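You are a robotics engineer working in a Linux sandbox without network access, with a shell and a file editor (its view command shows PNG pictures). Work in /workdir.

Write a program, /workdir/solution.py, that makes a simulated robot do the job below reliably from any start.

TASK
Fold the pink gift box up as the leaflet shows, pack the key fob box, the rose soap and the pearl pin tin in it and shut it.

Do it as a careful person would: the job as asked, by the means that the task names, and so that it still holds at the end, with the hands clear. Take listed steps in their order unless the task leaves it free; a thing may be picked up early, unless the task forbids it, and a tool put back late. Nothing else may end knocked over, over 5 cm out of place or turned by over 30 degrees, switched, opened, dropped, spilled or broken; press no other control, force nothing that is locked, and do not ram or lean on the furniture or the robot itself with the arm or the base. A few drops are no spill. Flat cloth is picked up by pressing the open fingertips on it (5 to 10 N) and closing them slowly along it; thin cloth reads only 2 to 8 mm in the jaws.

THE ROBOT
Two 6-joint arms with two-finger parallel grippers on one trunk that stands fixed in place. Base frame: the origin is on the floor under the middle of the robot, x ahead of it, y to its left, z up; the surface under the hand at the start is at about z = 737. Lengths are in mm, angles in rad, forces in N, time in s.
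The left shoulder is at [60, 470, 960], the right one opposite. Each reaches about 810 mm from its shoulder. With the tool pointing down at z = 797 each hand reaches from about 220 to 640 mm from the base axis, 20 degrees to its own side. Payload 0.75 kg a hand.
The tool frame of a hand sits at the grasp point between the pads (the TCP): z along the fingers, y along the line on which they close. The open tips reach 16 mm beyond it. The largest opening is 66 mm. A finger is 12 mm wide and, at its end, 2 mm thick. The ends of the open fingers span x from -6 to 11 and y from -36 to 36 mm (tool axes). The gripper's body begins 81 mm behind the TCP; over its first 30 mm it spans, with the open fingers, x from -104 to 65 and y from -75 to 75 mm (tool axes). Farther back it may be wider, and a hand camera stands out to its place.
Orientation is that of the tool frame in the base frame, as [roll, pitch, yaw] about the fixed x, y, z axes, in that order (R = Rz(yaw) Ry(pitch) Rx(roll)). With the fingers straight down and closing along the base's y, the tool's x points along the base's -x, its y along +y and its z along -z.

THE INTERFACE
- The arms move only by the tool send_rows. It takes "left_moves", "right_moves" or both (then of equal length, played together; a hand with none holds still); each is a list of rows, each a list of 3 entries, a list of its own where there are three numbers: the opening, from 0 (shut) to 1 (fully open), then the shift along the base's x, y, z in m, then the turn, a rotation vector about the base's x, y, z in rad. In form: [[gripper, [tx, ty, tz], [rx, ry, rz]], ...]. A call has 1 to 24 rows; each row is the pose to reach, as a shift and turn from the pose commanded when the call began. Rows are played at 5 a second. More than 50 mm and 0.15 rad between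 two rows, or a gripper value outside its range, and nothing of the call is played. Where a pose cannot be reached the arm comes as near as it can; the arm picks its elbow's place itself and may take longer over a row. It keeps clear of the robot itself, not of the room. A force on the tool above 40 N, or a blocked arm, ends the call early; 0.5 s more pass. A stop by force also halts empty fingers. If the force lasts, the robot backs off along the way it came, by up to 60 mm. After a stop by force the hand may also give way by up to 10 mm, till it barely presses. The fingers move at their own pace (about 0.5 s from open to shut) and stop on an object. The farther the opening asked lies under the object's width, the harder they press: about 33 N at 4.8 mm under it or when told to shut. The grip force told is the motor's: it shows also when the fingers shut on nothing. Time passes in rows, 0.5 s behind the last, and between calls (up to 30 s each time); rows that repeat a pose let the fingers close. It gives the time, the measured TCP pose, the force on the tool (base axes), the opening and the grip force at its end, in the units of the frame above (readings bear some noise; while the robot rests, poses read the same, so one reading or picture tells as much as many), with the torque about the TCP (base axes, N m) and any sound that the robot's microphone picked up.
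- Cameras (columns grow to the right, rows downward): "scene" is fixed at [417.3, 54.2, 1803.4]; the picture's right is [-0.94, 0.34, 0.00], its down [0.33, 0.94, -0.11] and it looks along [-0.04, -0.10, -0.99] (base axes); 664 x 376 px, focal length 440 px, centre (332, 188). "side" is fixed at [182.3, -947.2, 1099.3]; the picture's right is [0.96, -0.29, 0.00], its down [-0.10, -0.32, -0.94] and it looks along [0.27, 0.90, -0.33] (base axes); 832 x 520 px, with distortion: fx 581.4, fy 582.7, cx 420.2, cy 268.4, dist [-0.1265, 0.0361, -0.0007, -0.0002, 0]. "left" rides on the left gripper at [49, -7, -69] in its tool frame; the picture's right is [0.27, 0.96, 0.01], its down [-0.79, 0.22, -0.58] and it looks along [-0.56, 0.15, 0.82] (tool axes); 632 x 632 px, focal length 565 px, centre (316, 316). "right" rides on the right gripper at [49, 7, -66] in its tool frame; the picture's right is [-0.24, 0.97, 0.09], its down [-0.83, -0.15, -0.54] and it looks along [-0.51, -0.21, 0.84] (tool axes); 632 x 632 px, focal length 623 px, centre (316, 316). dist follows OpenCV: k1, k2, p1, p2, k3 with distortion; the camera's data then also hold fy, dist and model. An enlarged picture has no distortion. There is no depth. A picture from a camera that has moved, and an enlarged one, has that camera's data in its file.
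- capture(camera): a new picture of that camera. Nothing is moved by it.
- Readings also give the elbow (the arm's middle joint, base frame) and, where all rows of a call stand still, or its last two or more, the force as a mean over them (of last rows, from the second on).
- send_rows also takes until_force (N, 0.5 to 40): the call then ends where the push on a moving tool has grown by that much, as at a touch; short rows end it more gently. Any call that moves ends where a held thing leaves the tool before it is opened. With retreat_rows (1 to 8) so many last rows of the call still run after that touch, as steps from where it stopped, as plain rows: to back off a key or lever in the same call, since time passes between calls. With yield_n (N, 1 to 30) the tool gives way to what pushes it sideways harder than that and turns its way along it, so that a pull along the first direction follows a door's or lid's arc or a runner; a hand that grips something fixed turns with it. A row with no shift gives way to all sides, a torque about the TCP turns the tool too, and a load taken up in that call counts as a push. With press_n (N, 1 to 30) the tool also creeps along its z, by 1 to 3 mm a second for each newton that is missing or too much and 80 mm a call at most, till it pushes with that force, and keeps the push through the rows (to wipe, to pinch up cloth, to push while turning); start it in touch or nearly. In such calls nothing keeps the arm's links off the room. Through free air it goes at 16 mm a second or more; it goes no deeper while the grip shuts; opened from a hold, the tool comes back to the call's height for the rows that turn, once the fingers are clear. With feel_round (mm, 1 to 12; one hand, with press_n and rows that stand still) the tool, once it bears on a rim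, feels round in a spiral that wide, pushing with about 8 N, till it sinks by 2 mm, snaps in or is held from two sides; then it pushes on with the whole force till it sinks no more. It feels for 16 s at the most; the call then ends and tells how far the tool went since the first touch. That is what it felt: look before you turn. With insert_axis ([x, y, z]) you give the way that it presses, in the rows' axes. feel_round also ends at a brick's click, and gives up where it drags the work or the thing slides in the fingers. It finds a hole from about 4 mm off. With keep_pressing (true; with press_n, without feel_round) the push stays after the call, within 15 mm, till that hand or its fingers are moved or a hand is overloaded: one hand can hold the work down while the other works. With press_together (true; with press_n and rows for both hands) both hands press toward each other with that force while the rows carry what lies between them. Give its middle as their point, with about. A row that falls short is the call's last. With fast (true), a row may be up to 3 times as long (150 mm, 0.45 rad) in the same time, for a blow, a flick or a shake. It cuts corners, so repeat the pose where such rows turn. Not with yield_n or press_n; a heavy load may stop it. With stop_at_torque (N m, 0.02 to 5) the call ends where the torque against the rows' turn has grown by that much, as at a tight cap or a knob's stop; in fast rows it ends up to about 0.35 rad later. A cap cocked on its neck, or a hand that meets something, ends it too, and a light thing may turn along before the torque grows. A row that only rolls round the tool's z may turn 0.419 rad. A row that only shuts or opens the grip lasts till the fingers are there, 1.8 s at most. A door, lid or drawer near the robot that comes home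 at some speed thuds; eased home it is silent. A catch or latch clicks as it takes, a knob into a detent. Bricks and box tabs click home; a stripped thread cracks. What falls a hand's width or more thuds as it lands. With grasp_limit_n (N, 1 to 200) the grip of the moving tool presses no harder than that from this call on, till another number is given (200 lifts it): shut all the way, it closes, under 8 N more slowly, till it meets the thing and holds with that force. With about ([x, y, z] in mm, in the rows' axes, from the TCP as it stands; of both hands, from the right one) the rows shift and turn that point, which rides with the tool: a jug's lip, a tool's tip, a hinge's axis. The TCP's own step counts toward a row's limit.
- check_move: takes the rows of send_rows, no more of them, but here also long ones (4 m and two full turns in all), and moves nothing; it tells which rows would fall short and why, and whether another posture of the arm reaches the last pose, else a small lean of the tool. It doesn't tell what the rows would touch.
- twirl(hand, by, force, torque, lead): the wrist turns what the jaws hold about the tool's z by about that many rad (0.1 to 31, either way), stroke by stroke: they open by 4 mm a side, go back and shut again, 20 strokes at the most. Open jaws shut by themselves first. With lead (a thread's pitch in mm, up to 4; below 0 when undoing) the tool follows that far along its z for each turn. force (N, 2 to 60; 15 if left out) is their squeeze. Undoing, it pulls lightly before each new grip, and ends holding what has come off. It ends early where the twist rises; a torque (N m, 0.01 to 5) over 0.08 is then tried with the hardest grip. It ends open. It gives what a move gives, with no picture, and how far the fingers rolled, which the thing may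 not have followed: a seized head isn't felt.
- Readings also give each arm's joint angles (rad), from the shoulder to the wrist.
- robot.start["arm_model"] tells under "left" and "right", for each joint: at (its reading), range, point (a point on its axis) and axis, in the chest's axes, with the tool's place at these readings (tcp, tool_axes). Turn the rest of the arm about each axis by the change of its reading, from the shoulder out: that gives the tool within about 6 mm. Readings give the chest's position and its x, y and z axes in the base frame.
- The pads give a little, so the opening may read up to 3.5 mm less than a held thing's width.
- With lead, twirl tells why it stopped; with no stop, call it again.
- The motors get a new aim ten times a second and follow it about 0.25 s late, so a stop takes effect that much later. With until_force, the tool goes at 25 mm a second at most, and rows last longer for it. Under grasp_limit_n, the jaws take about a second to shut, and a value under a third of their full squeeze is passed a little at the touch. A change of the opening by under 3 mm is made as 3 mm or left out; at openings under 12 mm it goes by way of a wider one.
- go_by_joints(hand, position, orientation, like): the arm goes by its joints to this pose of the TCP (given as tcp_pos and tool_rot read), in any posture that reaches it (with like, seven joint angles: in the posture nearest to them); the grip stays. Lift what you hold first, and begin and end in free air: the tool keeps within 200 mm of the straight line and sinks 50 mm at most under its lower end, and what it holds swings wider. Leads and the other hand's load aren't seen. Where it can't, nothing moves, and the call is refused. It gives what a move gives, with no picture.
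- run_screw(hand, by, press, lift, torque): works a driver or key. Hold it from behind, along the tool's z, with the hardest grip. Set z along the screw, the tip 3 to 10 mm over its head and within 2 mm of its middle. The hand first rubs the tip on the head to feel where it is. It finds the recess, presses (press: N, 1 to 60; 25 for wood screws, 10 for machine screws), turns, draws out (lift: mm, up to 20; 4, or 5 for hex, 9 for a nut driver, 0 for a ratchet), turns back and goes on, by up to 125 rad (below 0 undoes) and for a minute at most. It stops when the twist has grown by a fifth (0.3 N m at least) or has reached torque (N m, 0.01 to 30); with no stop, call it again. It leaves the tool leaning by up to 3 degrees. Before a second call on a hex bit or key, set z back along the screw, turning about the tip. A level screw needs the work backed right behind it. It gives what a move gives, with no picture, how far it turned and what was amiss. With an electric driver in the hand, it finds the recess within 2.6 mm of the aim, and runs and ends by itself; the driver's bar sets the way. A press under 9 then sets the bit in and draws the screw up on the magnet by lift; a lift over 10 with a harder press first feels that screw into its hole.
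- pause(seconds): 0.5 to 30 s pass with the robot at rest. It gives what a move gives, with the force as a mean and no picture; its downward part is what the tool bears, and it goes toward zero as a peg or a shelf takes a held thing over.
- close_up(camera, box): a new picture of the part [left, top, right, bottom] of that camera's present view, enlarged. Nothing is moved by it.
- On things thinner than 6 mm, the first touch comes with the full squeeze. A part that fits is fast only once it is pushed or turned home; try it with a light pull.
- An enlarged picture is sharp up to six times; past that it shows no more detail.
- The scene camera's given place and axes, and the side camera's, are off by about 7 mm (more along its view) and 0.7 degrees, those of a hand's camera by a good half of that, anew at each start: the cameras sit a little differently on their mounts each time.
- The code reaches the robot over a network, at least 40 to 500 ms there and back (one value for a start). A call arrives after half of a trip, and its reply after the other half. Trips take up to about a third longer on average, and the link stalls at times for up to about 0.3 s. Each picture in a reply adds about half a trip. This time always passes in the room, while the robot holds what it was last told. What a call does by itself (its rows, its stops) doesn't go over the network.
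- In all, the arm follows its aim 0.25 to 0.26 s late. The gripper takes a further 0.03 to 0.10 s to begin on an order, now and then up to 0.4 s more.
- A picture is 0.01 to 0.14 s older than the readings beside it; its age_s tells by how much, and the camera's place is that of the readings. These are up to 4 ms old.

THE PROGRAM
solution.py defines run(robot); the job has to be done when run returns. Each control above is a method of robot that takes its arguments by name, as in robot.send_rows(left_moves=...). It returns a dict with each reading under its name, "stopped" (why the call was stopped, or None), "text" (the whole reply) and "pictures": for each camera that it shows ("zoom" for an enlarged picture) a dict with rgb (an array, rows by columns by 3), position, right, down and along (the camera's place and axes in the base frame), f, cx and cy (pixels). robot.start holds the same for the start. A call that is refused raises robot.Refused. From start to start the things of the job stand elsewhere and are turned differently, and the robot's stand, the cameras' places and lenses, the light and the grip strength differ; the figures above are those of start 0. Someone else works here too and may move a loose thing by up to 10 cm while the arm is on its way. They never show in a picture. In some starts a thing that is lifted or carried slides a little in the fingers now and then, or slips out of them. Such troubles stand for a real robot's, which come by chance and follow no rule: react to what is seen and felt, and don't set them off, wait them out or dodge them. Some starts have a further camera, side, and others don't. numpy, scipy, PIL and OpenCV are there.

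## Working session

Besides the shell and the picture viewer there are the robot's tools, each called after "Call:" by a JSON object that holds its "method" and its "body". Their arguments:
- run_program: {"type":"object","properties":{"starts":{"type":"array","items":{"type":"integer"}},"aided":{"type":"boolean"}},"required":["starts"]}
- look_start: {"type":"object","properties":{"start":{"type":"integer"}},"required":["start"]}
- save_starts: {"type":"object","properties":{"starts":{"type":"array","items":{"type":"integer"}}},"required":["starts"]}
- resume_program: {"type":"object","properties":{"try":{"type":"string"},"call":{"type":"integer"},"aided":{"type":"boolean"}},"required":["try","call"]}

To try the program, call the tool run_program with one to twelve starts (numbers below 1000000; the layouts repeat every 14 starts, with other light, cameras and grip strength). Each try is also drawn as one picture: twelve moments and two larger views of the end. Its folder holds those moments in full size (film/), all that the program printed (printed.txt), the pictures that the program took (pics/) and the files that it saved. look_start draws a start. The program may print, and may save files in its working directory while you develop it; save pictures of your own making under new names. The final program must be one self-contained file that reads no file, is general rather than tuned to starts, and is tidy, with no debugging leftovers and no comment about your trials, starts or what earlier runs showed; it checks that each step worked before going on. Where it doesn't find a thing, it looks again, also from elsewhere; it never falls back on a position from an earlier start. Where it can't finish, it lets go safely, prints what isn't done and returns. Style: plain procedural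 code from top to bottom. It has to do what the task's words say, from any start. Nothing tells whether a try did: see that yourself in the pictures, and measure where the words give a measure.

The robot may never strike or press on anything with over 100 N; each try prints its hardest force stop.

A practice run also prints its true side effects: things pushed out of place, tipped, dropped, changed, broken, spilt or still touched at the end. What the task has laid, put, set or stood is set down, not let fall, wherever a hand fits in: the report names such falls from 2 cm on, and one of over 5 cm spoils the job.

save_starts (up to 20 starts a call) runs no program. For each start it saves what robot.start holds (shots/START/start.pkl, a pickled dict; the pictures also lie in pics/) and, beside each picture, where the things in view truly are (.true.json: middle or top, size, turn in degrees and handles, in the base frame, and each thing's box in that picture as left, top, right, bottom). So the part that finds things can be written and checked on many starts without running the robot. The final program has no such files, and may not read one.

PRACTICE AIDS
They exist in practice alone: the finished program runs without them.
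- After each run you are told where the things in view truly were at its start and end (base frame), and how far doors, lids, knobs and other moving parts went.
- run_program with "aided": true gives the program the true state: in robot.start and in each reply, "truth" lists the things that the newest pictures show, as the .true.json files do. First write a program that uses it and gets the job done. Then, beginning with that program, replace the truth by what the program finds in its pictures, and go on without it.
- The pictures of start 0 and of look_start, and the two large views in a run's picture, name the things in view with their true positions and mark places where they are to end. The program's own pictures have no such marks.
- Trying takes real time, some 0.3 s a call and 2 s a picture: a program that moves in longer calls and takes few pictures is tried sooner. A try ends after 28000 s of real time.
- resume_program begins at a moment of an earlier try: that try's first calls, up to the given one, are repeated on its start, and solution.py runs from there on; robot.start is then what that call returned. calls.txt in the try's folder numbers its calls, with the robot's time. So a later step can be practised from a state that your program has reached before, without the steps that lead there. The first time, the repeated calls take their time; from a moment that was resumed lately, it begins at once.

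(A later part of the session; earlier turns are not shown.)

```bash
cd /workdir && ls && wc -l src/*.py && cat mk.sh && cat src/a_head.py src/b_arm.py
```

```text
L.py
__pycache__
a1.py
a2.py
a3.py
exp
geo.py
grid.py
last.sh
lay.py
mk.sh
pics
runs
sheet.py
shots
solution.py
src
start0
t1.py
tab.py
util.py
v
   45 src/a_head.py
  249 src/b_arm.py
   81 src/c_see.py
  173 src/d_cal.py
  135 src/e_track.py
  205 src/f_fold.py
  103 src/g_lid.py
   47 src/h_pack.py
   53 src/i_shut.py
   50 src/kin.py
   75 src/lib0.py
   60 src/vis0.py
  120 src/z_dev.py
 1396 total
#!/bin/bash
# usage: mk.sh exp/file.py [state file]
cat src/[a-y]_*.py src/z_dev.py > L.py
cp L.py solution.py
if [ -n "$2" ]; then echo "STATE = '$(cat $2)'" >> solution.py; fi
cat $1 >> solution.py
python3 -m py_compile solution.py
"""Fold the pink mailer box, pack the three gifts and shut it."""
import re

import cv2
import numpy as np
from scipy.optimize import least_squares
from scipy.spatial.transform import Rotation

HANDS = ('left', 'right')
OTHER = {'left': 'right', 'right': 'left'}
X, Y, Z = np.eye(3)

# What the program knows at the moment: readings, commands, calibration, box.
S = {}


# ---------------------------------------------------------------- geometry

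def unit(v):
    return np.asarray(v, float) / np.linalg.norm(v)


def rot(v):
    return cv2.Rodrigues(np.asarray(v, float))[0]


def rvec(R):
    return Rotation.from_matrix(R).as_rotvec()


def turn(axis, degrees):
    return rot(np.radians(degrees) * np.asarray(axis, float))


def cross(a, b):
    return np.array([a[1] * b[2] - a[2] * b[1], a[2] * b[0] - a[0] * b[2], a[0] * b[1] - a[1] * b[0]])


def frame(z, x):
    """Tool axes with the fingers along z and the tool's x as near to x as can be."""
    z = unit(z)
    x = unit(x - z * (z @ x))
    return np.column_stack([x, cross(z, x), z])


# ---------------------------------------------------------------- the arms

MIRROR = {'left': -1.0, 'right': 1.0}
SHOULDER = {'left': np.array([60.0, 470.0, 960.0]), 'right': np.array([60.0, -470.0, 960.0])}
UPPER, BEND, FORE, WRIST = 305.85, 0.1960, 300.0, 199.8
FLANGE = np.array([[0.0, 0.0, 1.0], [0.0, 1.0, 0.0], [-1.0, 0.0, 0.0]])
TIP = np.array([3.0, 0.0, 15.0])  # middle of the fingers' ends, in tool axes
OPENING = 66.0
# How far friction lets each joint trail its command, and how far it sags per N m.
SLACK = np.radians([0.13, 0.72, 0.38, 0.14, 0.18, 0.15])
SAG = np.radians([0.0, 0.125, 0.14, 0.6, 0.28, 2.0])
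STIFFNESS = np.array([100.0, 265.0, 227.0, 78.0, 37.0, 10.4])  # N m per rad


def fk(h, q):
    """TCP and tool axes for six joint angles."""
    R = rot(MIRROR[h] * q[0] * Z)
    p = SHOULDER[h] + R @ rot((q[1] + BEND) * Y)[:, 2] * UPPER
    R = R @ rot((q[1] + q[2] - np.pi / 2) * Y)
    p = p + R[:, 0] * FORE
    R = R @ rot(MIRROR[h] * q[3] * X) @ rot(q[4] * Y) @ rot(MIRROR[h] * q[5] * X)
    return p + R[:, 0] * WRIST, R @ FLANGE


def ik(h, p, R):
    """Joint angles, elbow up, for a pose of the TCP."""
    m = MIRROR[h]
    w = p - WRIST * R[:, 2] - SHOULDER[h]
    d = np.clip(np.linalg.norm(w), 50, UPPER + FORE - 0.01)
    yaw = np.arctan2(w[1], w[0])
    lean = np.arctan2(np.hypot(w[0], w[1]), w[2]) - np.arccos((UPPER**2 + d**2 - FORE**2) / (2 * UPPER * d)) - BEND
    elbow = np.pi - np.arccos((UPPER**2 + FORE**2 - d**2) / (2 * UPPER * FORE)) + BEND
    M = (rot(yaw * Z) @ rot((lean + elbow - np.pi / 2) * Y)).T @ R @ FLANGE.T
    return np.array([m * yaw, lean, elbow, m * np.arctan2(M[1, 0], -M[2, 0]),
                     np.arccos(np.clip(M[0, 0], -1, 1)), m * np.arctan2(M[0, 1], M[0, 2])])


def sag(h, q):
    """How far the arm's weight turns each joint past its command."""
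    def energy(q):
        p, R = fk(h, q)
        return 9.81e-3 * (1.35 * p[2] - 193.4 * R[2, 2] - 9 * R[2, 0] + 260 * np.cos(q[1] + BEND))
    here = energy(q)
    return SAG * np.array([0.0] + [(here - energy(q + 1e-4 * e)) / 1e-4 for e in np.eye(6)[1:]])


def read_pose(h, reply=None):
    reply = reply or S['reply']
    return np.array(reply[h + '_tcp_pos'], float), Rotation.from_euler('xyz', reply[h + '_tool_rot']).as_matrix()


def tip_pose(h, q):
    """True place of the fingertips, and the tool's axes, at these joint readings."""
    p, R = fk(h, q + S['offset'][h])
    return p + R @ TIP, R


def tip_joints(h, tip, R, force=None):
    """Joint readings for a fingertip pose; with a force, the aim that makes the tips press so there."""
    q = ik(h, tip - R @ TIP, R) - S['offset'][h]
    if force is None or not np.any(force):
        return q
    here = tip_pose(h, q)[0]
    levers = np.array([tip_pose(h, q + 1e-4 * e)[0] - here for e in np.eye(6)]) * 10
    return q + levers @ force / STIFFNESS


def tip_now(h):
    return tip_pose(h, ik(h, *read_pose(h)))[0]


def aim(h):
    """The fingertip pose that the hand was last sent to."""
    return S['goal'][h][:2]


def take_over(h):
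    """Make the hand's present pose the one that further moves begin from."""
    q = ik(h, *read_pose(h))
    S['aim'][h] = q
    S['drag'][h], S['bias'][h], S['free bias'][h] = np.zeros((3, 6))
    S['command'][h] = fk(h, q - 0.5 * sag(h, q))
    S['goal'][h] = tip_pose(h, q) + (np.zeros(3),)


def begin(robot):
    S.clear()
    S.update(robot=robot, reply=robot.start, aim={}, goal={}, drag={}, bias={}, command={}, mount={}, fingers={},
             offset={h: np.zeros(6) for h in HANDS}, grip={h: 1.0 for h in HANDS})
    S['free bias'] = {}
    for h in HANDS:
        take_over(h)


def commands(h, path):
    """Poses to command so that the soft joints follow the path of (joints, grip, whether it bears down)."""
    out = []
    for q, grip, load in path:
        S['drag'][h] = np.clip(S['drag'][h] + (q - S['aim'][h]) / 6e-4, -1, 1)
        if load:
            S['drag'][h][1] = 1
        S['aim'][h], S['grip'][h] = q, grip
        out.append(fk(h, q - sag(h, q) + SLACK * S['drag'][h] - S['bias'][h]) + (grip,))
    return out


def split_long_rows(poses):
    """Put rows in between wherever a step is longer than the robot takes."""
    last = dict(S['command'])
    out = {h: [] for h in poses}
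    for row in zip(*poses.values()):
        steps = [(p - last[h][0], rvec(R @ last[h][1].T)) for h, (p, R, _) in zip(poses, row)]
        n = 1 + int(max(max(np.linalg.norm(d) / 48, np.linalg.norm(w) / 0.145) for d, w in steps))
        for h, (p, R, grip), (d, w) in zip(poses, row, steps):
            out[h] += [(last[h][0] + d * k / n, rot(w * k / n) @ last[h][1], grip) for k in range(1, n + 1)]
            last[h] = p, R
    return out


def send(poses, **options):
    """One call of rows to these poses."""
    for h, part in poses.items():
        p0, R0 = S['command'][h]
        options[h + '_moves'] = [[float(g), ((p - p0) / 1000).tolist(), rvec(R @ R0.T).tolist()] for p, R, g in part]
        S['command'][h] = part[-1][:2]
    S['reply'] = S['robot'].send_rows(**options)


def drive(paths, exact, rest=1, **options):
    """Play paths of (joints, grip). The miss of the hands named in exact is learnt at the end."""
    n = max(len(path) for path in paths.values()) + rest
    poses = split_long_rows({h: commands(h, (path + path[-1:] * n)[:n]) for h, path in paths.items()})
    done = 0
    while done < len(next(iter(poses.values()))):
        send({h: poses[h][done:done + 20] for h in poses}, **options)
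        stopped = S['reply']['stopped'] or ''
        short = [float(mm) + 50 * float(rad) for mm, rad in re.findall(r'short by ([\d.]+) mm and ([\d.]+)', S['reply']['text'])]
        if 'left the tool' in stopped:
            idle = {h: [S['command'][h] + (S['grip'][h],)] for h in HANDS if h not in poses}
            S['command'] = {h: read_pose(h) for h in HANDS}
            if idle:
                send(split_long_rows(idle))
            done += int(re.search(r'row (\d+)', stopped + 'row 20')[1])
        elif stopped or max(short, default=0) > 6:
            for h in HANDS if stopped else poses:
                take_over(h)
            raise RuntimeError('a move was stopped: %s' % (stopped or 'out of reach'))
        else:
            done += 20
    for h in exact:
        S['bias'][h] = S['bias'][h] + 0.8 * (ik(h, *read_pose(h)) - S['aim'][h])


def to(tip=None, axes=None, grip=None, force=(0, 0, 0)):
    """A way point; what is left out stays as it is, but for the force."""
    return tip, axes, grip, np.array(force, float)


def line(h, points, speed):
    """Path of (joints, grip) along straight lines through way points, or through places of the tips."""
    (p0, R0, f0), grip = S['goal'][h], S['grip'][h]
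    path = []
    for point in points:
        p, R, g, f = point if isinstance(point, tuple) else to(point)
        p, R, grip = p0 if p is None else p, R0 if R is None else R, grip if g is None else g
        w = rvec(R @ R0.T)
        n = 1 + int(max(np.linalg.norm(p - p0) * 5 / speed, np.linalg.norm(w) / 0.13, np.linalg.norm(f - f0) / 6))
        for t in np.arange(1, n + 1) / n:
            path.append((tip_joints(h, p0 + (p - p0) * t, rot(w * t) @ R0, f0 + (f - f0) * t), grip, f[2] < 0))
        p0, R0, f0 = S['goal'][h] = p, R, f
    return path


def move(h, *points, speed=160):
    """Move a hand through the air."""
    drive({h: line(h, points, speed)}, [h], rest=2)
    S['free bias'][h] = S['bias'][h]


def insist(h, *points, speed=50):
    """Move a hand against a resistance: what it falls short by is added to its next move."""
    drive({h: line(h, points, speed)}, [h], rest=2)


def push(h, *points, speed=50, **options):
    """Move a hand that is, or comes, in touch with something."""
    drive({h: line(h, points, speed)}, [], **options)


def effort(h):
    """The force at the fingertips that the learnt miss stands for."""
    q = S['aim'][h]
    levers = np.array([tip_pose(h, q + 1e-4 * e)[0] - tip_pose(h, q)[0] for e in np.eye(6)]) * 10
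    return np.linalg.lstsq(levers, -S['bias'][h] * STIFFNESS, rcond=None)[0]


def relax(h):
    """Forget the miss that a hand has learnt while it pushed on something."""
    S['bias'][h] = S['free bias'][h]


def swing(goals, grip=None):
    """Take hands by their joints to poses (tip, axes) in the free air."""
    paths = {}
    for h, (tip, R) in goals.items():
        q0, q1 = S['aim'][h], tip_joints(h, tip, R)
        n = 2 + int(max(np.linalg.norm(tip - aim(h)[0]) / 38, np.abs(q1 - q0).max() / 0.12))
        paths[h] = [(q0 + (q1 - q0) * k / n, S['grip'][h] if grip is None else grip, False) for k in range(1, n + 1)]
        S['goal'][h] = tip, R, np.zeros(3)
    drive(paths, list(goals), rest=3)
    S['free bias'].update({h: S['bias'][h] for h in goals})


def heading(h, p):
    """Level direction from a shoulder to a point."""
    return unit((p - SHOULDER[h]) * [1, 1, 0])


def park(*hands):
    """Take hands up and aside, out of the scene camera's view of the work."""
    places = {h: SHOULDER[h] + [230, -150 * MIRROR[h], 90] for h in hands}
    swing({h: (p, frame(-Z, -heading(h, p))) for h, p in places.items()})


def strain(h, tip, R):
    """0 for a pose that the arm takes with ease, over 1 for one that it should not be sent to."""
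    q = np.degrees(tip_joints(h, tip, R))
    return max(0, (75 - q[2]) / 40, (q[2] - 150) / 18, (q[1] - 48) / 19, (40 - q[4]) / 24, (q[4] - 105) / 16,
               (abs(q[3]) - 90) / 50, (abs(q[5]) - 145) / 24)


def easiest(h, poses, tilts=range(-25, 26, 5), liked=0):
    """The turn of the tool, by half a roll or about its closing line, with which these poses are the easiest."""
    choices = []
    for roll in (0, 180):
        for tilt in tilts:
            change = turn(Y, tilt) @ turn(Z, roll)
            rolls = [tip_joints(h, p, R @ change)[5] for p, R in poses]
            worst = max(strain(h, p, R @ change) for p, R in poses) + 5 * (np.abs(np.diff(rolls + rolls[-1:])).max() > np.pi)
            choices.append((2 * worst**2 + abs(tilt - liked) / 60 + np.abs(rolls).mean() / 10, change))
    return min(choices, key=lambda c: c[0])[1]


def together(speed=50, exact=(), **points):
    """Move both hands at once, each through its own way points, so that they end together."""
    paths = {h: line(h, points[h], speed) for h in points}
    n = max(len(path) for path in paths.values())
    drive({h: [path[k * len(path) // n] for k in range(n)] for h, path in paths.items()}, exact, rest=1 + bool(exact))
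```

```bash
cd /workdir && cat src/c_see.py src/d_cal.py
```

```text
# ---------------------------------------------------------------- pictures

def view_of(reply, name):
    """A reply's picture with its camera; a hand's camera also in the tool's axes."""
    pic = reply['pictures'][name]
    axes = Rotation.from_matrix(np.column_stack([pic['right'], pic['down'], pic['along']])).as_matrix()
    rgb = cv2.GaussianBlur(np.asarray(pic['rgb'], np.float32), (0, 0), 0.9)
    return dict(rgb=rgb, place=np.array(pic['position'], float), axes=axes, f=pic['f'],
                centre=np.array([pic['cx'], pic['cy']]) - 0.5, hidden=np.zeros(rgb.shape[:2], np.float32))


def shifted(view, change):
    """The view from a camera moved by change[:3] (mm) and turned by change[3:] (degrees)."""
    return dict(view, place=view['place'] + change[:3], axes=rot(np.radians(change[3:])) @ view['axes'])


def scene_view(points=None):
    """A picture by the scene camera, enlarged on these points if there are any."""
    if points is None:
        view = view_of(S['robot'].capture(camera='scene'), 'scene')
    else:
        whole = shifted(view_of(S['robot'].start, 'scene'), S['scene']) if 'whole' not in S else shifted(S['whole'], S['scene'])
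        size = np.array(whole['rgb'].shape[1::-1])
        uv = project(whole, np.asarray(points))
        half = np.minimum(size * np.max((np.ptp(uv, axis=0) + 16) / size) / 2, size / 2)
        middle = np.clip((uv.min(0) + uv.max(0)) / 2, half, size - half)
        box = np.r_[middle - half, middle + half].round().astype(int).tolist()
        view = view_of(S['robot'].close_up(camera='scene', box=box), 'zoom')
    return shifted(view, S['scene'])


def hand_view(h):
    """A picture by a hand's camera, placed where the calibration says."""
    view = view_of(S['robot'].capture(camera=h), h)
    p, R = read_pose(h)
    place, axes = S['mount'].setdefault(h, (R.T @ (view['place'] - p), R.T @ view['axes']))
    q = ik(h, p, R)
    p, R = fk(h, q + S['offset'][h])
    return dict(view, place=p + R @ place, axes=R @ axes, joints=q)


def project(view, points):
    d = (points - view['place']) @ view['axes']
    return d[..., :2] / np.maximum(d[..., 2:], 1) * view['f'] + view['centre']


def sample(image, uv, outside=0):
    uv = np.clip(uv, -9e3, 9e3).astype(np.float32)
    return cv2.remap(image, uv[..., 0], uv[..., 1], cv2.INTER_LINEAR, borderValue=outside)


def from_above(view, corner, shape, step, z):
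    """The picture laid on the level z: rows run along the base's x, columns along its y."""
    x, y = np.meshgrid(corner[0] + step * np.arange(shape[0]), corner[1] + step * np.arange(shape[1]), indexing='ij')
    return sample(view['rgb'], project(view, np.dstack([x, y, np.full(x.shape, z)])))


def pinkness(rgb):
    return (rgb[..., 0] - rgb[..., 1]) / (rgb[..., 0] + rgb[..., 1] + 20)


def find_edges(view, points, along, outward, reach):
    """Where the card's pink ends near each point: (found, pixel, pixel normal)."""
    uv = project(view, points)
    n = (project(view, points + along) - uv)[:, ::-1] * [1, -1]
    n /= np.linalg.norm(n, axis=1, keepdims=True) + 1e-9
    n *= np.sign(np.sum(n * (project(view, points + outward) - uv), 1, keepdims=True))
    steps = np.arange(-reach - 5, reach + 6)
    rays = uv[:, None] + steps[None, :, None] * n[:, None]
    rgb, seen = sample(view['rgb'], rays), sample(view['hidden'], rays, 1) < 0.01
    red = rgb[..., 0]
    fall = -np.gradient(red, axis=1) * 2
    edge = np.zeros_like(seen)
    edge[:, 3:-3] = seen[:, :-6] & seen[:, 6:] & (pinkness(rgb)[:, :-6] > 0.03) & (red[:, 6:] < 0.85 * red[:, :-6])
    score = fall * edge * (1 - 0.5 * np.abs(steps) / steps[-1])
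    i, j = np.arange(len(uv)), np.clip(score.argmax(1), 1, len(steps) - 2)
    a, b, c = fall[i, j - 1], fall[i, j], fall[i, j + 1]
    fine = np.clip(0.5 * (a - c) / np.minimum(a - 2 * b + c, -1e-3), -1, 1)
    return score[i, j] > 10, uv + n * (steps[j] + fine)[:, None], n


# ---------------------------------------------------------------- the flat blank, and calibration on it

# Half of the blank's outline and one of its slots: x across, y from the inner wall to the lid's flap.
OUTLINE = [(0, -192.5), (29.3, -192.5), (33, -195.5), (62.5, -195.5), (66, -192.5), (80.7, -192.5), (83.7, -141),
           (83.7, -135.5), (88, -135.5), (88, -84), (90, -84), (90, -138.3), (127.5, -138.3), (137.5, -119),
           (137.5, -79.5), (139.5, -79.5), (139.5, 79.5), (137.5, 79.5), (137.5, 119), (127.5, 138.3), (90, 138.3),
           (90, 79.5), (86.5, 79.5), (86.5, 136), (83, 136), (83, 141.5), (91, 143.5), (100, 149), (109, 159),
           (118, 173), (127, 190.5), (127, 264), (83, 282), (83, 288.5), (77.5, 288.5), (66, 333.5), (0, 333.5)]
SLOT = [(29.5, -78), (29.5, -73), (66, -73), (66, -78), (29.5, -78)]
BLANK = np.array(OUTLINE + [(-x, y) for x, y in OUTLINE[::-1]])
CARD = 3.0


def at(x, y, z=0.0, pose=None):
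    """A point given in the box's axes (z from the table up), in the base frame."""
    pose = S['pose'] if pose is None else pose
    return pose[:3] + np.stack(np.broadcast_arrays(x, y, z), -1) @ turn(Z, pose[3]).T


def way(x, y, z=0.0):
    """A direction given in the box's axes, in the base frame."""
    return turn(Z, S['pose'][3]) @ [x, y, z]


def blank_edges(pose):
    """Points on the upper rim of the flat blank, with the directions along it and outward."""
    rows = []
    for chain in (np.array(OUTLINE), np.array(SLOT)):
        for a, b in zip(chain[:-1], chain[1:]):
            n, d = int(np.linalg.norm(b - a) / 4), unit(b - a)
            rows += [[a + (b - a) * (k + 0.5) / n, d, [d[1], -d[0]]] for k in range(n)]
    rows = np.concatenate([rows, np.array(rows) * [-1, 1]])
    rows = np.dstack([rows, np.zeros(rows.shape[:2])]) @ turn(Z, pose[3]).T
    return rows[:, 0] + pose[:3] + CARD * Z, rows[:, 1], rows[:, 2]


def fit_camera(view, pose, reaches, doubt):
    """The change of a camera that lays the blank's rim on the picture, and how many points then fit."""
    points, along, outward = blank_edges(pose)
    change, fitting = np.zeros(6), 0
    for reach in reaches:
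        found, uv, n = find_edges(shifted(view, change), points, along, outward, reach)

        def misses(c):
            miss = np.sum((project(shifted(view, c), points[found]) - uv[found]) * n[found], 1) * 6 / reach
            return np.r_[np.sign(miss) * np.sqrt(np.log1p(miss**2)), c / doubt]
        result = least_squares(misses, change, max_nfev=25)
        change, fitting = result.x, np.sum(np.abs(result.fun[:-6]) < 1)
    return change, fitting if fitting > 0.85 * found.sum() else 0


def find_blank(table):
    """Pose (x, y, z, yaw in degrees) of the flat blank as the scene camera has it."""
    step, corner = 5, np.array([-100, -750])
    pink = pinkness(from_above(scene_view(), corner, (230, 290), step, table))
    pink = np.clip(pink / 0.06, -0.5, 1).astype(np.float32)
    best = (0, None)
    for yaw in range(0, 360, 3):
        shape = at(*(BLANK - [0, 70]).T, pose=np.array([0, 0, 0, yaw]))[:, 1::-1] / step + 62
        inside = cv2.fillPoly(np.zeros((125, 125), np.float32), [shape.round().astype(np.int32)], 1)
        match = cv2.matchTemplate(pink, 2 * inside - cv2.dilate(inside, np.ones((9, 9))), cv2.TM_CCORR) / inside.sum()
        if match.max() > best[0]:
            middle = corner + (np.array(np.unravel_index(match.argmax(), match.shape)) + 62) * step
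            best = (match.max(), np.r_[at(0, -70, pose=np.r_[middle, table, yaw]), yaw])
    if best[0] < 0.55:
        raise RuntimeError('the flat box is not to be seen')
    pose = best[1]
    view = scene_view(at(*BLANK.T, pose=pose))
    for reach in (14, 8, 4):
        found, uv, n = find_edges(view, *blank_edges(pose), reach)
        flat = (blank_edges(pose)[0][found] - pose[:3]) @ turn(Z, pose[3])

        def misses(p):
            return np.sum((project(view, at(*flat.T, pose=np.insert(p, 2, table))) - uv[found]) * n[found], 1)
        pose = np.insert(least_squares(misses, np.delete(pose, 2), loss='cauchy', f_scale=reach / 4).x, 2, table)
    return pose, view


def calibration_poses(h):
    """Poses, leaning and rolled in various ways, from which a hand's camera looks at the blank."""
    view = view_of(S['robot'].start, h)
    p, R = read_pose(h, S['robot'].start)
    place, look = R.T @ (view['place'] - p), R.T @ view['axes'] @ unit([0, -0.22, 1])
    end = min((-100, 130), key=lambda y: np.linalg.norm(at(0, y) - SHOULDER[h]))
    poses = []
    for ahead, aside, roll in ((0.1, 0, 0), (0.6, 0.4, 50), (0.1, -0.4, 70), (0.7, -0.1, 0), (0.1, 0.4, -50), (0.5, -0.4, -70)):
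        choices = []
        for x in (-60, 0, 60):
            for y in (0.6 * end, end, 1.4 * end):
                out = heading(h, at(x, y))
                R = frame(ahead * out + aside * cross(Z, out) - Z, turn(Z, roll) @ -out)
                tip = at(x, y) - R @ (look * 270 + place - TIP)
                tip[2] = max(tip[2], S['pose'][2] + 110)
                off_blank = max(0, abs((tip - at(0, 0)) @ way(1, 0)) - 60) / 100
                choices.append((strain(h, tip, R) + off_blank + max(0, 330 - tip[0]) / 70 + abs(y - end) / 300, tip, R))
        cost, tip, R = min(choices, key=lambda c: c[0])
        if strain(h, tip, R) < 1 and tip[0] > 260:
            poses.append((tip, R))
    return poses


def finger_corners(h, views):
    """Pixels of the open fingers' foremost corners, with their places in the tool's axes."""
    brightest = np.max([v['rgb'].max(2) for v in views], 0)
    dark = cv2.morphologyEx((brightest < 0.55 * np.median(brightest[:150])).astype(np.uint8), cv2.MORPH_OPEN, np.ones((3, 3)))
    S['fingers'][h] = cv2.dilate(dark, np.ones((11, 11))).astype(np.float32)
    mounted = dict(views[0], place=S['mount'][h][0], axes=S['mount'][h][1])
    pixels = np.argwhere(dark)[:, ::-1]
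    pairs = []
    for side in (-1, 1):
        corner = TIP + [5, side * (OPENING / 2 + 0.4), 0]
        uv = project(mounted, corner)
        onward = sum(unit(uv - project(mounted, corner + d)) for d in ([-1, 0, 0], [0.15, 0.6 * side, -1]))
        near = pixels[np.linalg.norm(pixels - uv, axis=1) < 110]
        if len(near) > 200:
            found = near[np.argsort(near @ onward)[-3:]].mean(0)
            if np.all(np.abs(found - mounted['centre']) < mounted['centre'] - 6):
                pairs.append((corner, found))
    return pairs


def calibrate(pose, scene):
    """Look at the blank with both hands, and find the errors of the joints and of all cameras."""
    sights, corners = {}, {}
    for h in HANDS:
        views = []
        for tip, R in calibration_poses(h):
            swing({h: (tip, R)}, grip=1.0)
            views.append(hand_view(h))
        park(h)
        corners[h], sights[h] = finger_corners(h, views), []
        for view in views:
            view['hidden'] = S['fingers'][h]
            fits = [fit_camera(view, pose, reaches + (18, 10, 6, 4), np.repeat([12, 3], 3)) for reaches in ((100, 70, 50, 30), (60, 30))]
            change, fitting = max(fits, key=lambda f: f[1])
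            if fitting > 60:
                sights[h].append(shifted(view, change))
        if len(sights[h]) < 3:
            raise RuntimeError('the %s hand does not see the flat box well' % h)

    def unpack(v):
        arms = dict(zip(HANDS, v[4:].reshape(2, 12)))
        mounts = {h: (S['mount'][h][0] + a[6:9], rot(np.radians(a[9:])) @ S['mount'][h][1]) for h, a in arms.items()}
        return pose + v[:4], {h: np.radians(a[:6]) for h, a in arms.items()}, mounts

    def misses(v):
        true_pose, offsets, mounts = unpack(v)
        spin = turn(Z, v[3])
        out = [v / np.r_[12, 12, 5, 0.8, np.tile([1.8, 1.2, 1.2, 2.5, 2, 2.5, 5, 5, 5, 0.4, 0.4, 0.4], 2)]]
        for h in HANDS:
            place, axes = mounts[h]
            for view in sights[h]:
                p, R = fk(h, view['joints'] + offsets[h])
                seen = spin @ view['axes'] @ axes.T
                out.append(true_pose[:3] + spin @ (view['place'] - pose[:3]) - seen @ place - p)
                out.append(np.degrees(rvec(seen @ R.T)) / 0.4)
            for corner, uv in corners[h]:
                out.append((project(dict(sights[h][0], place=place, axes=axes), corner) - uv) / 2.5)
        return np.concatenate(out)
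    result = least_squares(misses, np.zeros(28), loss='soft_l1', f_scale=2)
    S['pose'], S['offset'], S['mount'] = unpack(result.x)
    S['debug'] = result.x, result.fun[28:], {h: (len(sights[h]), len(corners[h])) for h in HANDS}  # DEV
    spin = turn(Z, result.x[3])
    moved = np.r_[S['pose'][:3] + spin @ (scene['place'] - pose[:3]) - scene['place'], 0, 0, result.x[3]]
    points = blank_edges(S['pose'])
    found, uv, n = find_edges(shifted(scene, moved), *points, 6)

    def scene_misses(c):
        miss = np.sum((project(shifted(scene, c), points[0][found]) - uv[found]) * n[found], 1)
        return np.r_[miss, c / np.repeat([8, 0.7], 3)]
    S['scene'] = S['scene'] + least_squares(scene_misses, moved, loss='soft_l1').x
```

```bash
cd /workdir && cat src/e_track.py t1.py src/z_dev.py
```

```text
# ---------------------------------------------------------------- following the box as it is folded

def strip(half, start, end, end_half=None):
    return [(-half, start), (half, start), (end_half or half, end), (-(end_half or half), end)]


def list_panels():
    """Each panel of the blank: the panel it hangs on, the way out from its crease, that crease's distance, its outline."""
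    panels = {'base': (None, Y, 0, strip(86.5, -81.6, 81.7)),
              'front': ('base', -Y, 81.6, strip(88, -81.6, -134.5)),
              'top': ('front', -Y, 134.5, strip(83.7, -134.5, -141.2)),
              'inner': ('top', -Y, 141.2, strip(83.7, -141.2, -193.5, 80.7)),
              'back': ('base', Y, 81.7, strip(86.5, 81.7, 134.6)),
              'lid': ('back', Y, 134.6, strip(82.1, 134.6, 287.2)),
              'flap': ('lid', Y, 287.2, strip(77.5, 287.2, 333.5, 66))}
    ear = np.array([(90, 78.3), (137.5, 78.3), (137.5, 119), (127.5, 138.3), (90, 138.3)])
    wing = np.array([p for p in OUTLINE if p[0] > 82 and 140 < p[1] < 285])
    for sx in (1, -1):
        panels['side', sx] = ('base', sx * X, 86.5, np.array(strip(79.5, 86.5, 139.5))[:, ::-1] * [sx, 1])
        panels['wing', sx] = ('lid', sx * X, 82.1, wing * [sx, 1])
        for sy in (1, -1):
            panels['ear', sx, sy] = (('side', sx), sy * Y, 78.3, ear * [sx, sy])
    return {name: (parent, out, far, np.c_[outline, np.zeros(len(outline))]) for name, (parent, out, far, outline) in panels.items()}


def cut_edges(name):
    """Those edges of a panel that are no creases: the numbers of their two corners, and their outward normal."""
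    corners = PANELS[name][3]
    creases = [p[1:3] for other, p in PANELS.items() if p[0] and name in (other, p[0])]
    edges = []
    for i in range(len(corners)):
        pair = [i, (i + 1) % len(corners)]
        if all(np.abs(corners[pair] @ out - far).max() > 1.5 for out, far in creases):
            normal = unit(cross(corners[pair[1]] - corners[i], Z))
            edges.append((pair, normal * np.sign(normal @ (corners[i] - corners.mean(0)))))
    return edges


PANELS = list_panels()
CUTS = {name: cut_edges(name) for name in PANELS}


def folded(pose, angles):
    """For each panel its axes, and the corners of its two faces."""
    frames, shapes = {None: (turn(Z, pose[3]), pose[:3] + CARD / 2 * Z)}, {}
    for name, (parent, out, far, corners) in PANELS.items():
        R, p = frames[parent]
        bent = R @ turn(cross(out, Z), angles.get(name, 0))
        frames[name] = bent, p + (R - bent) @ out * far
        middle = corners @ bent.T + frames[name][1]
        shapes[name] = bent, np.array([middle + bent[:, 2], middle - bent[:, 2]])
    return shapes


def box_corners():
    return np.concatenate([faces[0] for _, faces in folded(S['pose'], S['angle']).values()])


def fine_pixels(view, points):
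    return np.round(16 * np.clip(project(view, points), -4e3, 4e3)).astype(np.int32)


def draw_box(view, pose, angles):
    """The box as a camera would see it: 1 on the card's faces, 2 on its cut edges."""
    image = np.zeros(view['rgb'].shape[:2], np.uint8)
    for name, (R, faces) in sorted(folded(pose, angles).items(), key=lambda item: item[1][1][..., 2].mean()):
        uv, toward = fine_pixels(view, faces), unit(view['place'] - faces[0, 0]) @ R
        cv2.fillConvexPoly(image, cv2.convexHull(uv.reshape(-1, 2)), 1, shift=4)
        for (i, j), normal in CUTS[name]:
            if normal @ toward > 0.55:
                cv2.fillConvexPoly(image, uv[[0, 0, 1, 1], [i, j, j, i]], 2, shift=4)
    return image


def disc(size):
    return cv2.getStructuringElement(cv2.MORPH_ELLIPSE, (int(size) | 1,) * 2)


def card_cues(view):
    """How much each pixel looks like card (1) or table (-1), and how much like a cut edge."""
    scale = view['f'] / np.linalg.norm(view['place'] - S['pose'][:3])
    pink, grey = pinkness(view['rgb']), view['rgb'].min(2)
    low, high = np.percentile(pink, (10, 94))
    card = np.clip((2 * pink - low - high) / (high - low) * 1.3, -1, 1).astype(np.float32)
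    known = 1 - cv2.morphologyEx((np.abs(card) < 0.7).astype(np.uint8), cv2.MORPH_OPEN, disc(8 * scale + 2))
    ridge = cv2.morphologyEx(grey, cv2.MORPH_CLOSE, disc(4 * scale + 4)) - cv2.morphologyEx(grey, cv2.MORPH_OPEN, disc(4 * scale + 4))
    ridge = cv2.GaussianBlur(np.minimum(ridge / np.median(grey[card > 0.7]) / 0.4, 1), (0, 0), 0.8 * scale)
    return card * known, (ridge - 0.2) * cv2.erode(known, disc(5 * scale)), scale


def climb(score, start, moves, spans):
    """Search along each of the moves in turn, ever more finely, for the values with the best score."""
    best = np.array(start, float)
    for span, count in spans:
        for move in moves:
            best = max((best + t * move for t in np.linspace(-span, span, count)), key=score)
    return best


def fit_box(view, panels):
    """Fit the box's pose and these panels' angles to a picture. Tells how much of the model then lies off the card."""
    card, ridge, scale = card_cues(view)
    start = np.r_[S['pose'], [S['angle'][name] for name in panels]]

    def drawn(v):
        return draw_box(view, v[:4], {**S['angle'], **dict(zip(panels, v[4:]))})

    def score(v):
        image = drawn(v)
        below = sum(max(0, -a) for name, a in zip(panels, v[4:]) if PANELS[name][0] == 'base')
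        return (card[image > 0].sum() + 1.5 * ridge[image == 2].sum()) / scale**2 - 1.2 * np.abs(v - start)[4:].sum() - 50 * below
    axes = np.eye(len(start))
    bends = dict(zip(panels, 2.5 * axes[4:]))
    moves = [np.r_[way(1, 0), axes[0, 3:]], np.r_[way(0, 1), axes[0, 3:]], 0.5 * axes[3] + np.r_[way(0.5, 0), axes[0, 3:]], *bends.values()]
    moves += [bends[PANELS[name][0]] - k * bends[name] for name in ('lid', 'flap', 'top') if {name, PANELS[name][0]} <= set(panels) for k in (1.25, 2.5)]
    best = climb(score, start, moves[:3], ((16, 9),))
    best = climb(score, best, moves, ((20, 27), (5, 11), (3, 9), (1.5, 7), (0.6, 5)))
    S['pose'] = best[:4]
    S['angle'].update(zip(panels, best[4:]))
    return np.mean(card[drawn(best) > 0] < -0.5)


def look(*panels):
    """Find with the scene camera where the box now is, and how far these panels are folded."""
    for margin in (30, 160, 30):
        corners = box_corners()
        view = scene_view(np.concatenate([corners + margin * d for d in (X, -X, Y, -Y)]))
        if margin > 100:
            card = card_cues(view)[0]
            S['pose'] = climb(lambda pose: card[draw_box(view, pose, S['angle']) > 0].sum(), S['pose'],
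                              np.diag([1, 1, 0, 0.4])[[0, 1, 3]], ((120, 21), (60, 21), (30, 21), (10, 11)))
        elif fit_box(view, panels) < 0.03:
            return
    raise RuntimeError('the box does not look as it should')

import L,json,cv2,numpy as np,time,sys
from L import *
KEY={'right side':('side',1),'left side':('side',-1),'right front ear':('ear',1,-1),'left front ear':('ear',-1,-1),'right back ear':('ear',1,1),'left back ear':('ear',-1,1),'front wall':'front','wall top':'top','inner wall':'inner','back wall':'back','lid':'lid','lid flap':'flap','right lid wing':('wing',1),'left lid wing':('wing',-1)}
def loadview(f):
    d=json.load(open(f+'.json')); d['rgb']=cv2.imread(f+'.png')[...,::-1]
    return view_of({'pictures':{'a':d}},'a')
sides=[('side',1),('side',-1)]+[('ear',a,b) for a in (1,-1) for b in (1,-1)]
lid=['back','lid','flap',('wing',1),('wing',-1)]
if __name__=='__main__':
  rng=np.random.default_rng(0); ims=[]
  for run,pic,st,pan in (('037',145,'sides',sides),('049',189,'sides',sides),('050',248,'ears',sides),('057',343,'lidup',lid),('059',345,'lidup',lid),('060',391,'wings',lid),('062',395,'wings',lid),('062',406,'flap',lid),('063',449,'packed',lid)):
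    load('runs/%s_start4/%s.state'%(run,st))
    true={v:T[k]['now'] for k,v in KEY.items()}; tp=true_pose()
    S['angle']={k:v+(rng.normal()*12 if k in pan else 0) for k,v in true.items()}
    S['pose']=tp+rng.normal(size=4)*[5,5,0,2]
    v=shifted(loadview('runs/%s_start4/pics/%d_zoom'%(run,pic)),S['scene'])
    t=time.time(); q=fit_box(v,pan)
    print(run,st,'%.3f %.1fs'%(q,time.time()-t),S['pose']-tp,[('%.0f'%true[k],'%+.1f'%(S['angle'][k]-true[k])) for k in pan])
    m=draw_box(v,tp,true); im=v['rgb'][...,::-1].astype(np.uint8).copy()
    im[cv2.morphologyEx((m>0).astype(np.uint8),cv2.MORPH_GRADIENT,np.ones((2,2)))>0]=(255,0,0); im[m==2]=im[m==2]//2+(0,127,127); ims.append(im)
  cv2.imwrite('v/a.png',np.hstack([ims[2],ims[-1]]))
# ---------------------------------------------------------------- DEV helpers
import pickle, base64, zlib, re
np.set_printoptions(suppress=True, precision=1, linewidth=170)
T = {}
SHORT = {'left side': 'Ls', 'right side': 'Rs', 'left front ear': 'Lfe', 'right front ear': 'Rfe', 'left back ear': 'Lbe', 'right back ear': 'Rbe',
         'front wall': 'fw', 'wall top': 'top', 'inner wall': 'in', 'back wall': 'bw', 'lid': 'lid', 'left lid wing': 'Lw', 'right lid wing': 'Rw', 'lid flap': 'flap'}


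class Spy:
    def __init__(self, robot, n=0):
        self.r = robot; self.n = n; self.start = robot.start; self.Refused = robot.Refused; self.eat(robot.start)
    def eat(self, r):
        if r.get('truth') is not None:
            T['fresh'] = set()
            for x in r['truth']:
                k = x['name'].replace('pink gift box ', ''); T[k] = x; T['fresh'].add(k)
        for l in r.get('text', '').split('\n'):
            if l and not re.match(r'(time|left_|right_|chest|left joints|right joints)', l) and 'pictures' in r and not r['pictures']: print('   [%d] %s' % (self.n, l[:200]))
    def __getattr__(self, k):
        def f(**kw):
            self.n += 1
            r = getattr(self.r, k)(**kw); self.eat(r)
            if 'short by' in r.get('text', ''): print([(m, [(round(g, 2), (np.array(t) * 1000).round(1).tolist(), np.round(w, 3).tolist()) for g, t, w in kw[m][:3]]) for m in kw if 'moves' in m], r['right_joint angles'])
            return r
        return f


def true_pose():
    b = T['pink gift box']
    t0, e0 = S['t0'], S['e0']
    sp = turn(Z, e0[3] - t0[3])
    return np.r_[(e0[:3] + sp @ (np.array(b['centre']) - t0[:3]))[:2], e0[2], b['yaw'] + e0[3] - t0[3]]


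def local(p):
    return (p - S['pose'][:3]) @ turn(Z, S['pose'][3])


def tr(tag='', *hands):
    s = ''
    if 'pink gift box' in T:
        s = ' '.join('%s%s%.1f' % (v, '=' if k in T['fresh'] else '~', T[k]['now']) for k, v in SHORT.items() if k in T and abs(T[k]['now']) >= 1)
        if 't0' in S:
            p = true_pose(); s += ' box%s %.0f t%s' % (local(p[:3])[:2].round(0), (p[3] - S['pose'][3] + 180) % 360 - 180, T['pink gift box']['tilt'])
    for h in hands:
        s += ' | %s %s e%s F%s' % (h[0], local(tip_now(h)), local(tip_now(h)) - local(aim(h)[0]), (np.array(S['reply'][h + '_contact_force']) @ turn(Z, S['pose'][3])).round(0))
    print('[%d]' % S['robot'].n, tag, s)


def save(name):
    d = {k: v for k, v in S.items() if k not in ('robot', 'reply')}
    d['T'] = T; d['n'] = S['robot'].n
    d['reply'] = {k: v for k, v in S['reply'].items() if k != 'pictures'}
    open(name + '.state', 'w').write(base64.b64encode(zlib.compress(pickle.dumps(d))).decode())
    print('SAVED', name, 'call', d['n'])


def restore(robot):
    d = pickle.loads(zlib.decompress(base64.b64decode(STATE)))
    T.update(d.pop('T')); S.update(d); S['robot'] = Spy(robot, d['n'])
    S.setdefault('free bias', dict(S['bias']))
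    S.setdefault('goal', {h: tip_pose(h, S['aim'][h]) + (np.zeros(3),) for h in HANDS})


def dev_begin(robot):
    robot = Spy(robot)
    begin(robot)
    w = view_of(robot.start, 'scene'); w['rgb'] = np.zeros(w['rgb'].shape, np.uint8); S['whole'] = w
    if 'side' in robot.start['pictures']:
        w = view_of(robot.start, 'side'); w['rgb'] = None; w['hidden'] = None; S['sidecam'] = w
    return robot


def mark_truth():
    if 'pink gift box' in T:
        b = T['pink gift box']
        S['t0'], S['e0'] = np.r_[b['centre'], b['yaw']], S['pose'].copy()
        print('pose', S['pose'], 'true', S['t0'], b['foot_top_z'])


def side(p=None, r=130):
    p = at(0, 0, 40) if p is None else p
    v = S['sidecam']; uv = project(v, p); w = r * v['f'] / np.linalg.norm(p - v['place'])
    S['robot'].close_up(camera='side', box=[int(max(0, uv[0] - w * 1.6)), int(max(0, uv[1] - w)), int(min(832, uv[0] + w * 1.6)), int(min(520, uv[1] + w))])


def top(p=None, r=130):
    p = at(0, 0, 40) if p is None else p
    scene_view([p + r * d for d in (X, -X, Y, -Y)])


def load(path):
    d = pickle.loads(zlib.decompress(base64.b64decode(open(path).read())))
    T.update(d.pop('T')); S.update(d)


def qs(h, p, R):
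    print('   q', h, np.degrees(tip_joints(h, p, R)).round(0), 'strain %.2f' % strain(h, p, R))


def G(h):
    return ' %.1f/%.0f' % (S['reply'][h + '_gripper_width'], S['reply'][h + '_grasp_force'])


def prologue(robot):
    robot = dev_begin(robot)
    S['scene'] = np.zeros(6)
    park(*HANDS)
    S['pose'], view = find_blank(737)
    calibrate(S['pose'], view)
    x, f, n = S.pop('debug'); print(n, np.abs(f).max())
    mark_truth(); save('cal')



def peek(h, p, r=20):
    v = hand_view(h); uv = project(v, p); w = max(52, r * v['f'] / np.linalg.norm(p - v['place']))
    uv = np.clip(uv, w, 631 - w)
    S['robot'].close_up(camera=h, box=[int(uv[0] - w), int(uv[1] - w), int(uv[0] + w), int(uv[1] + w)])
```

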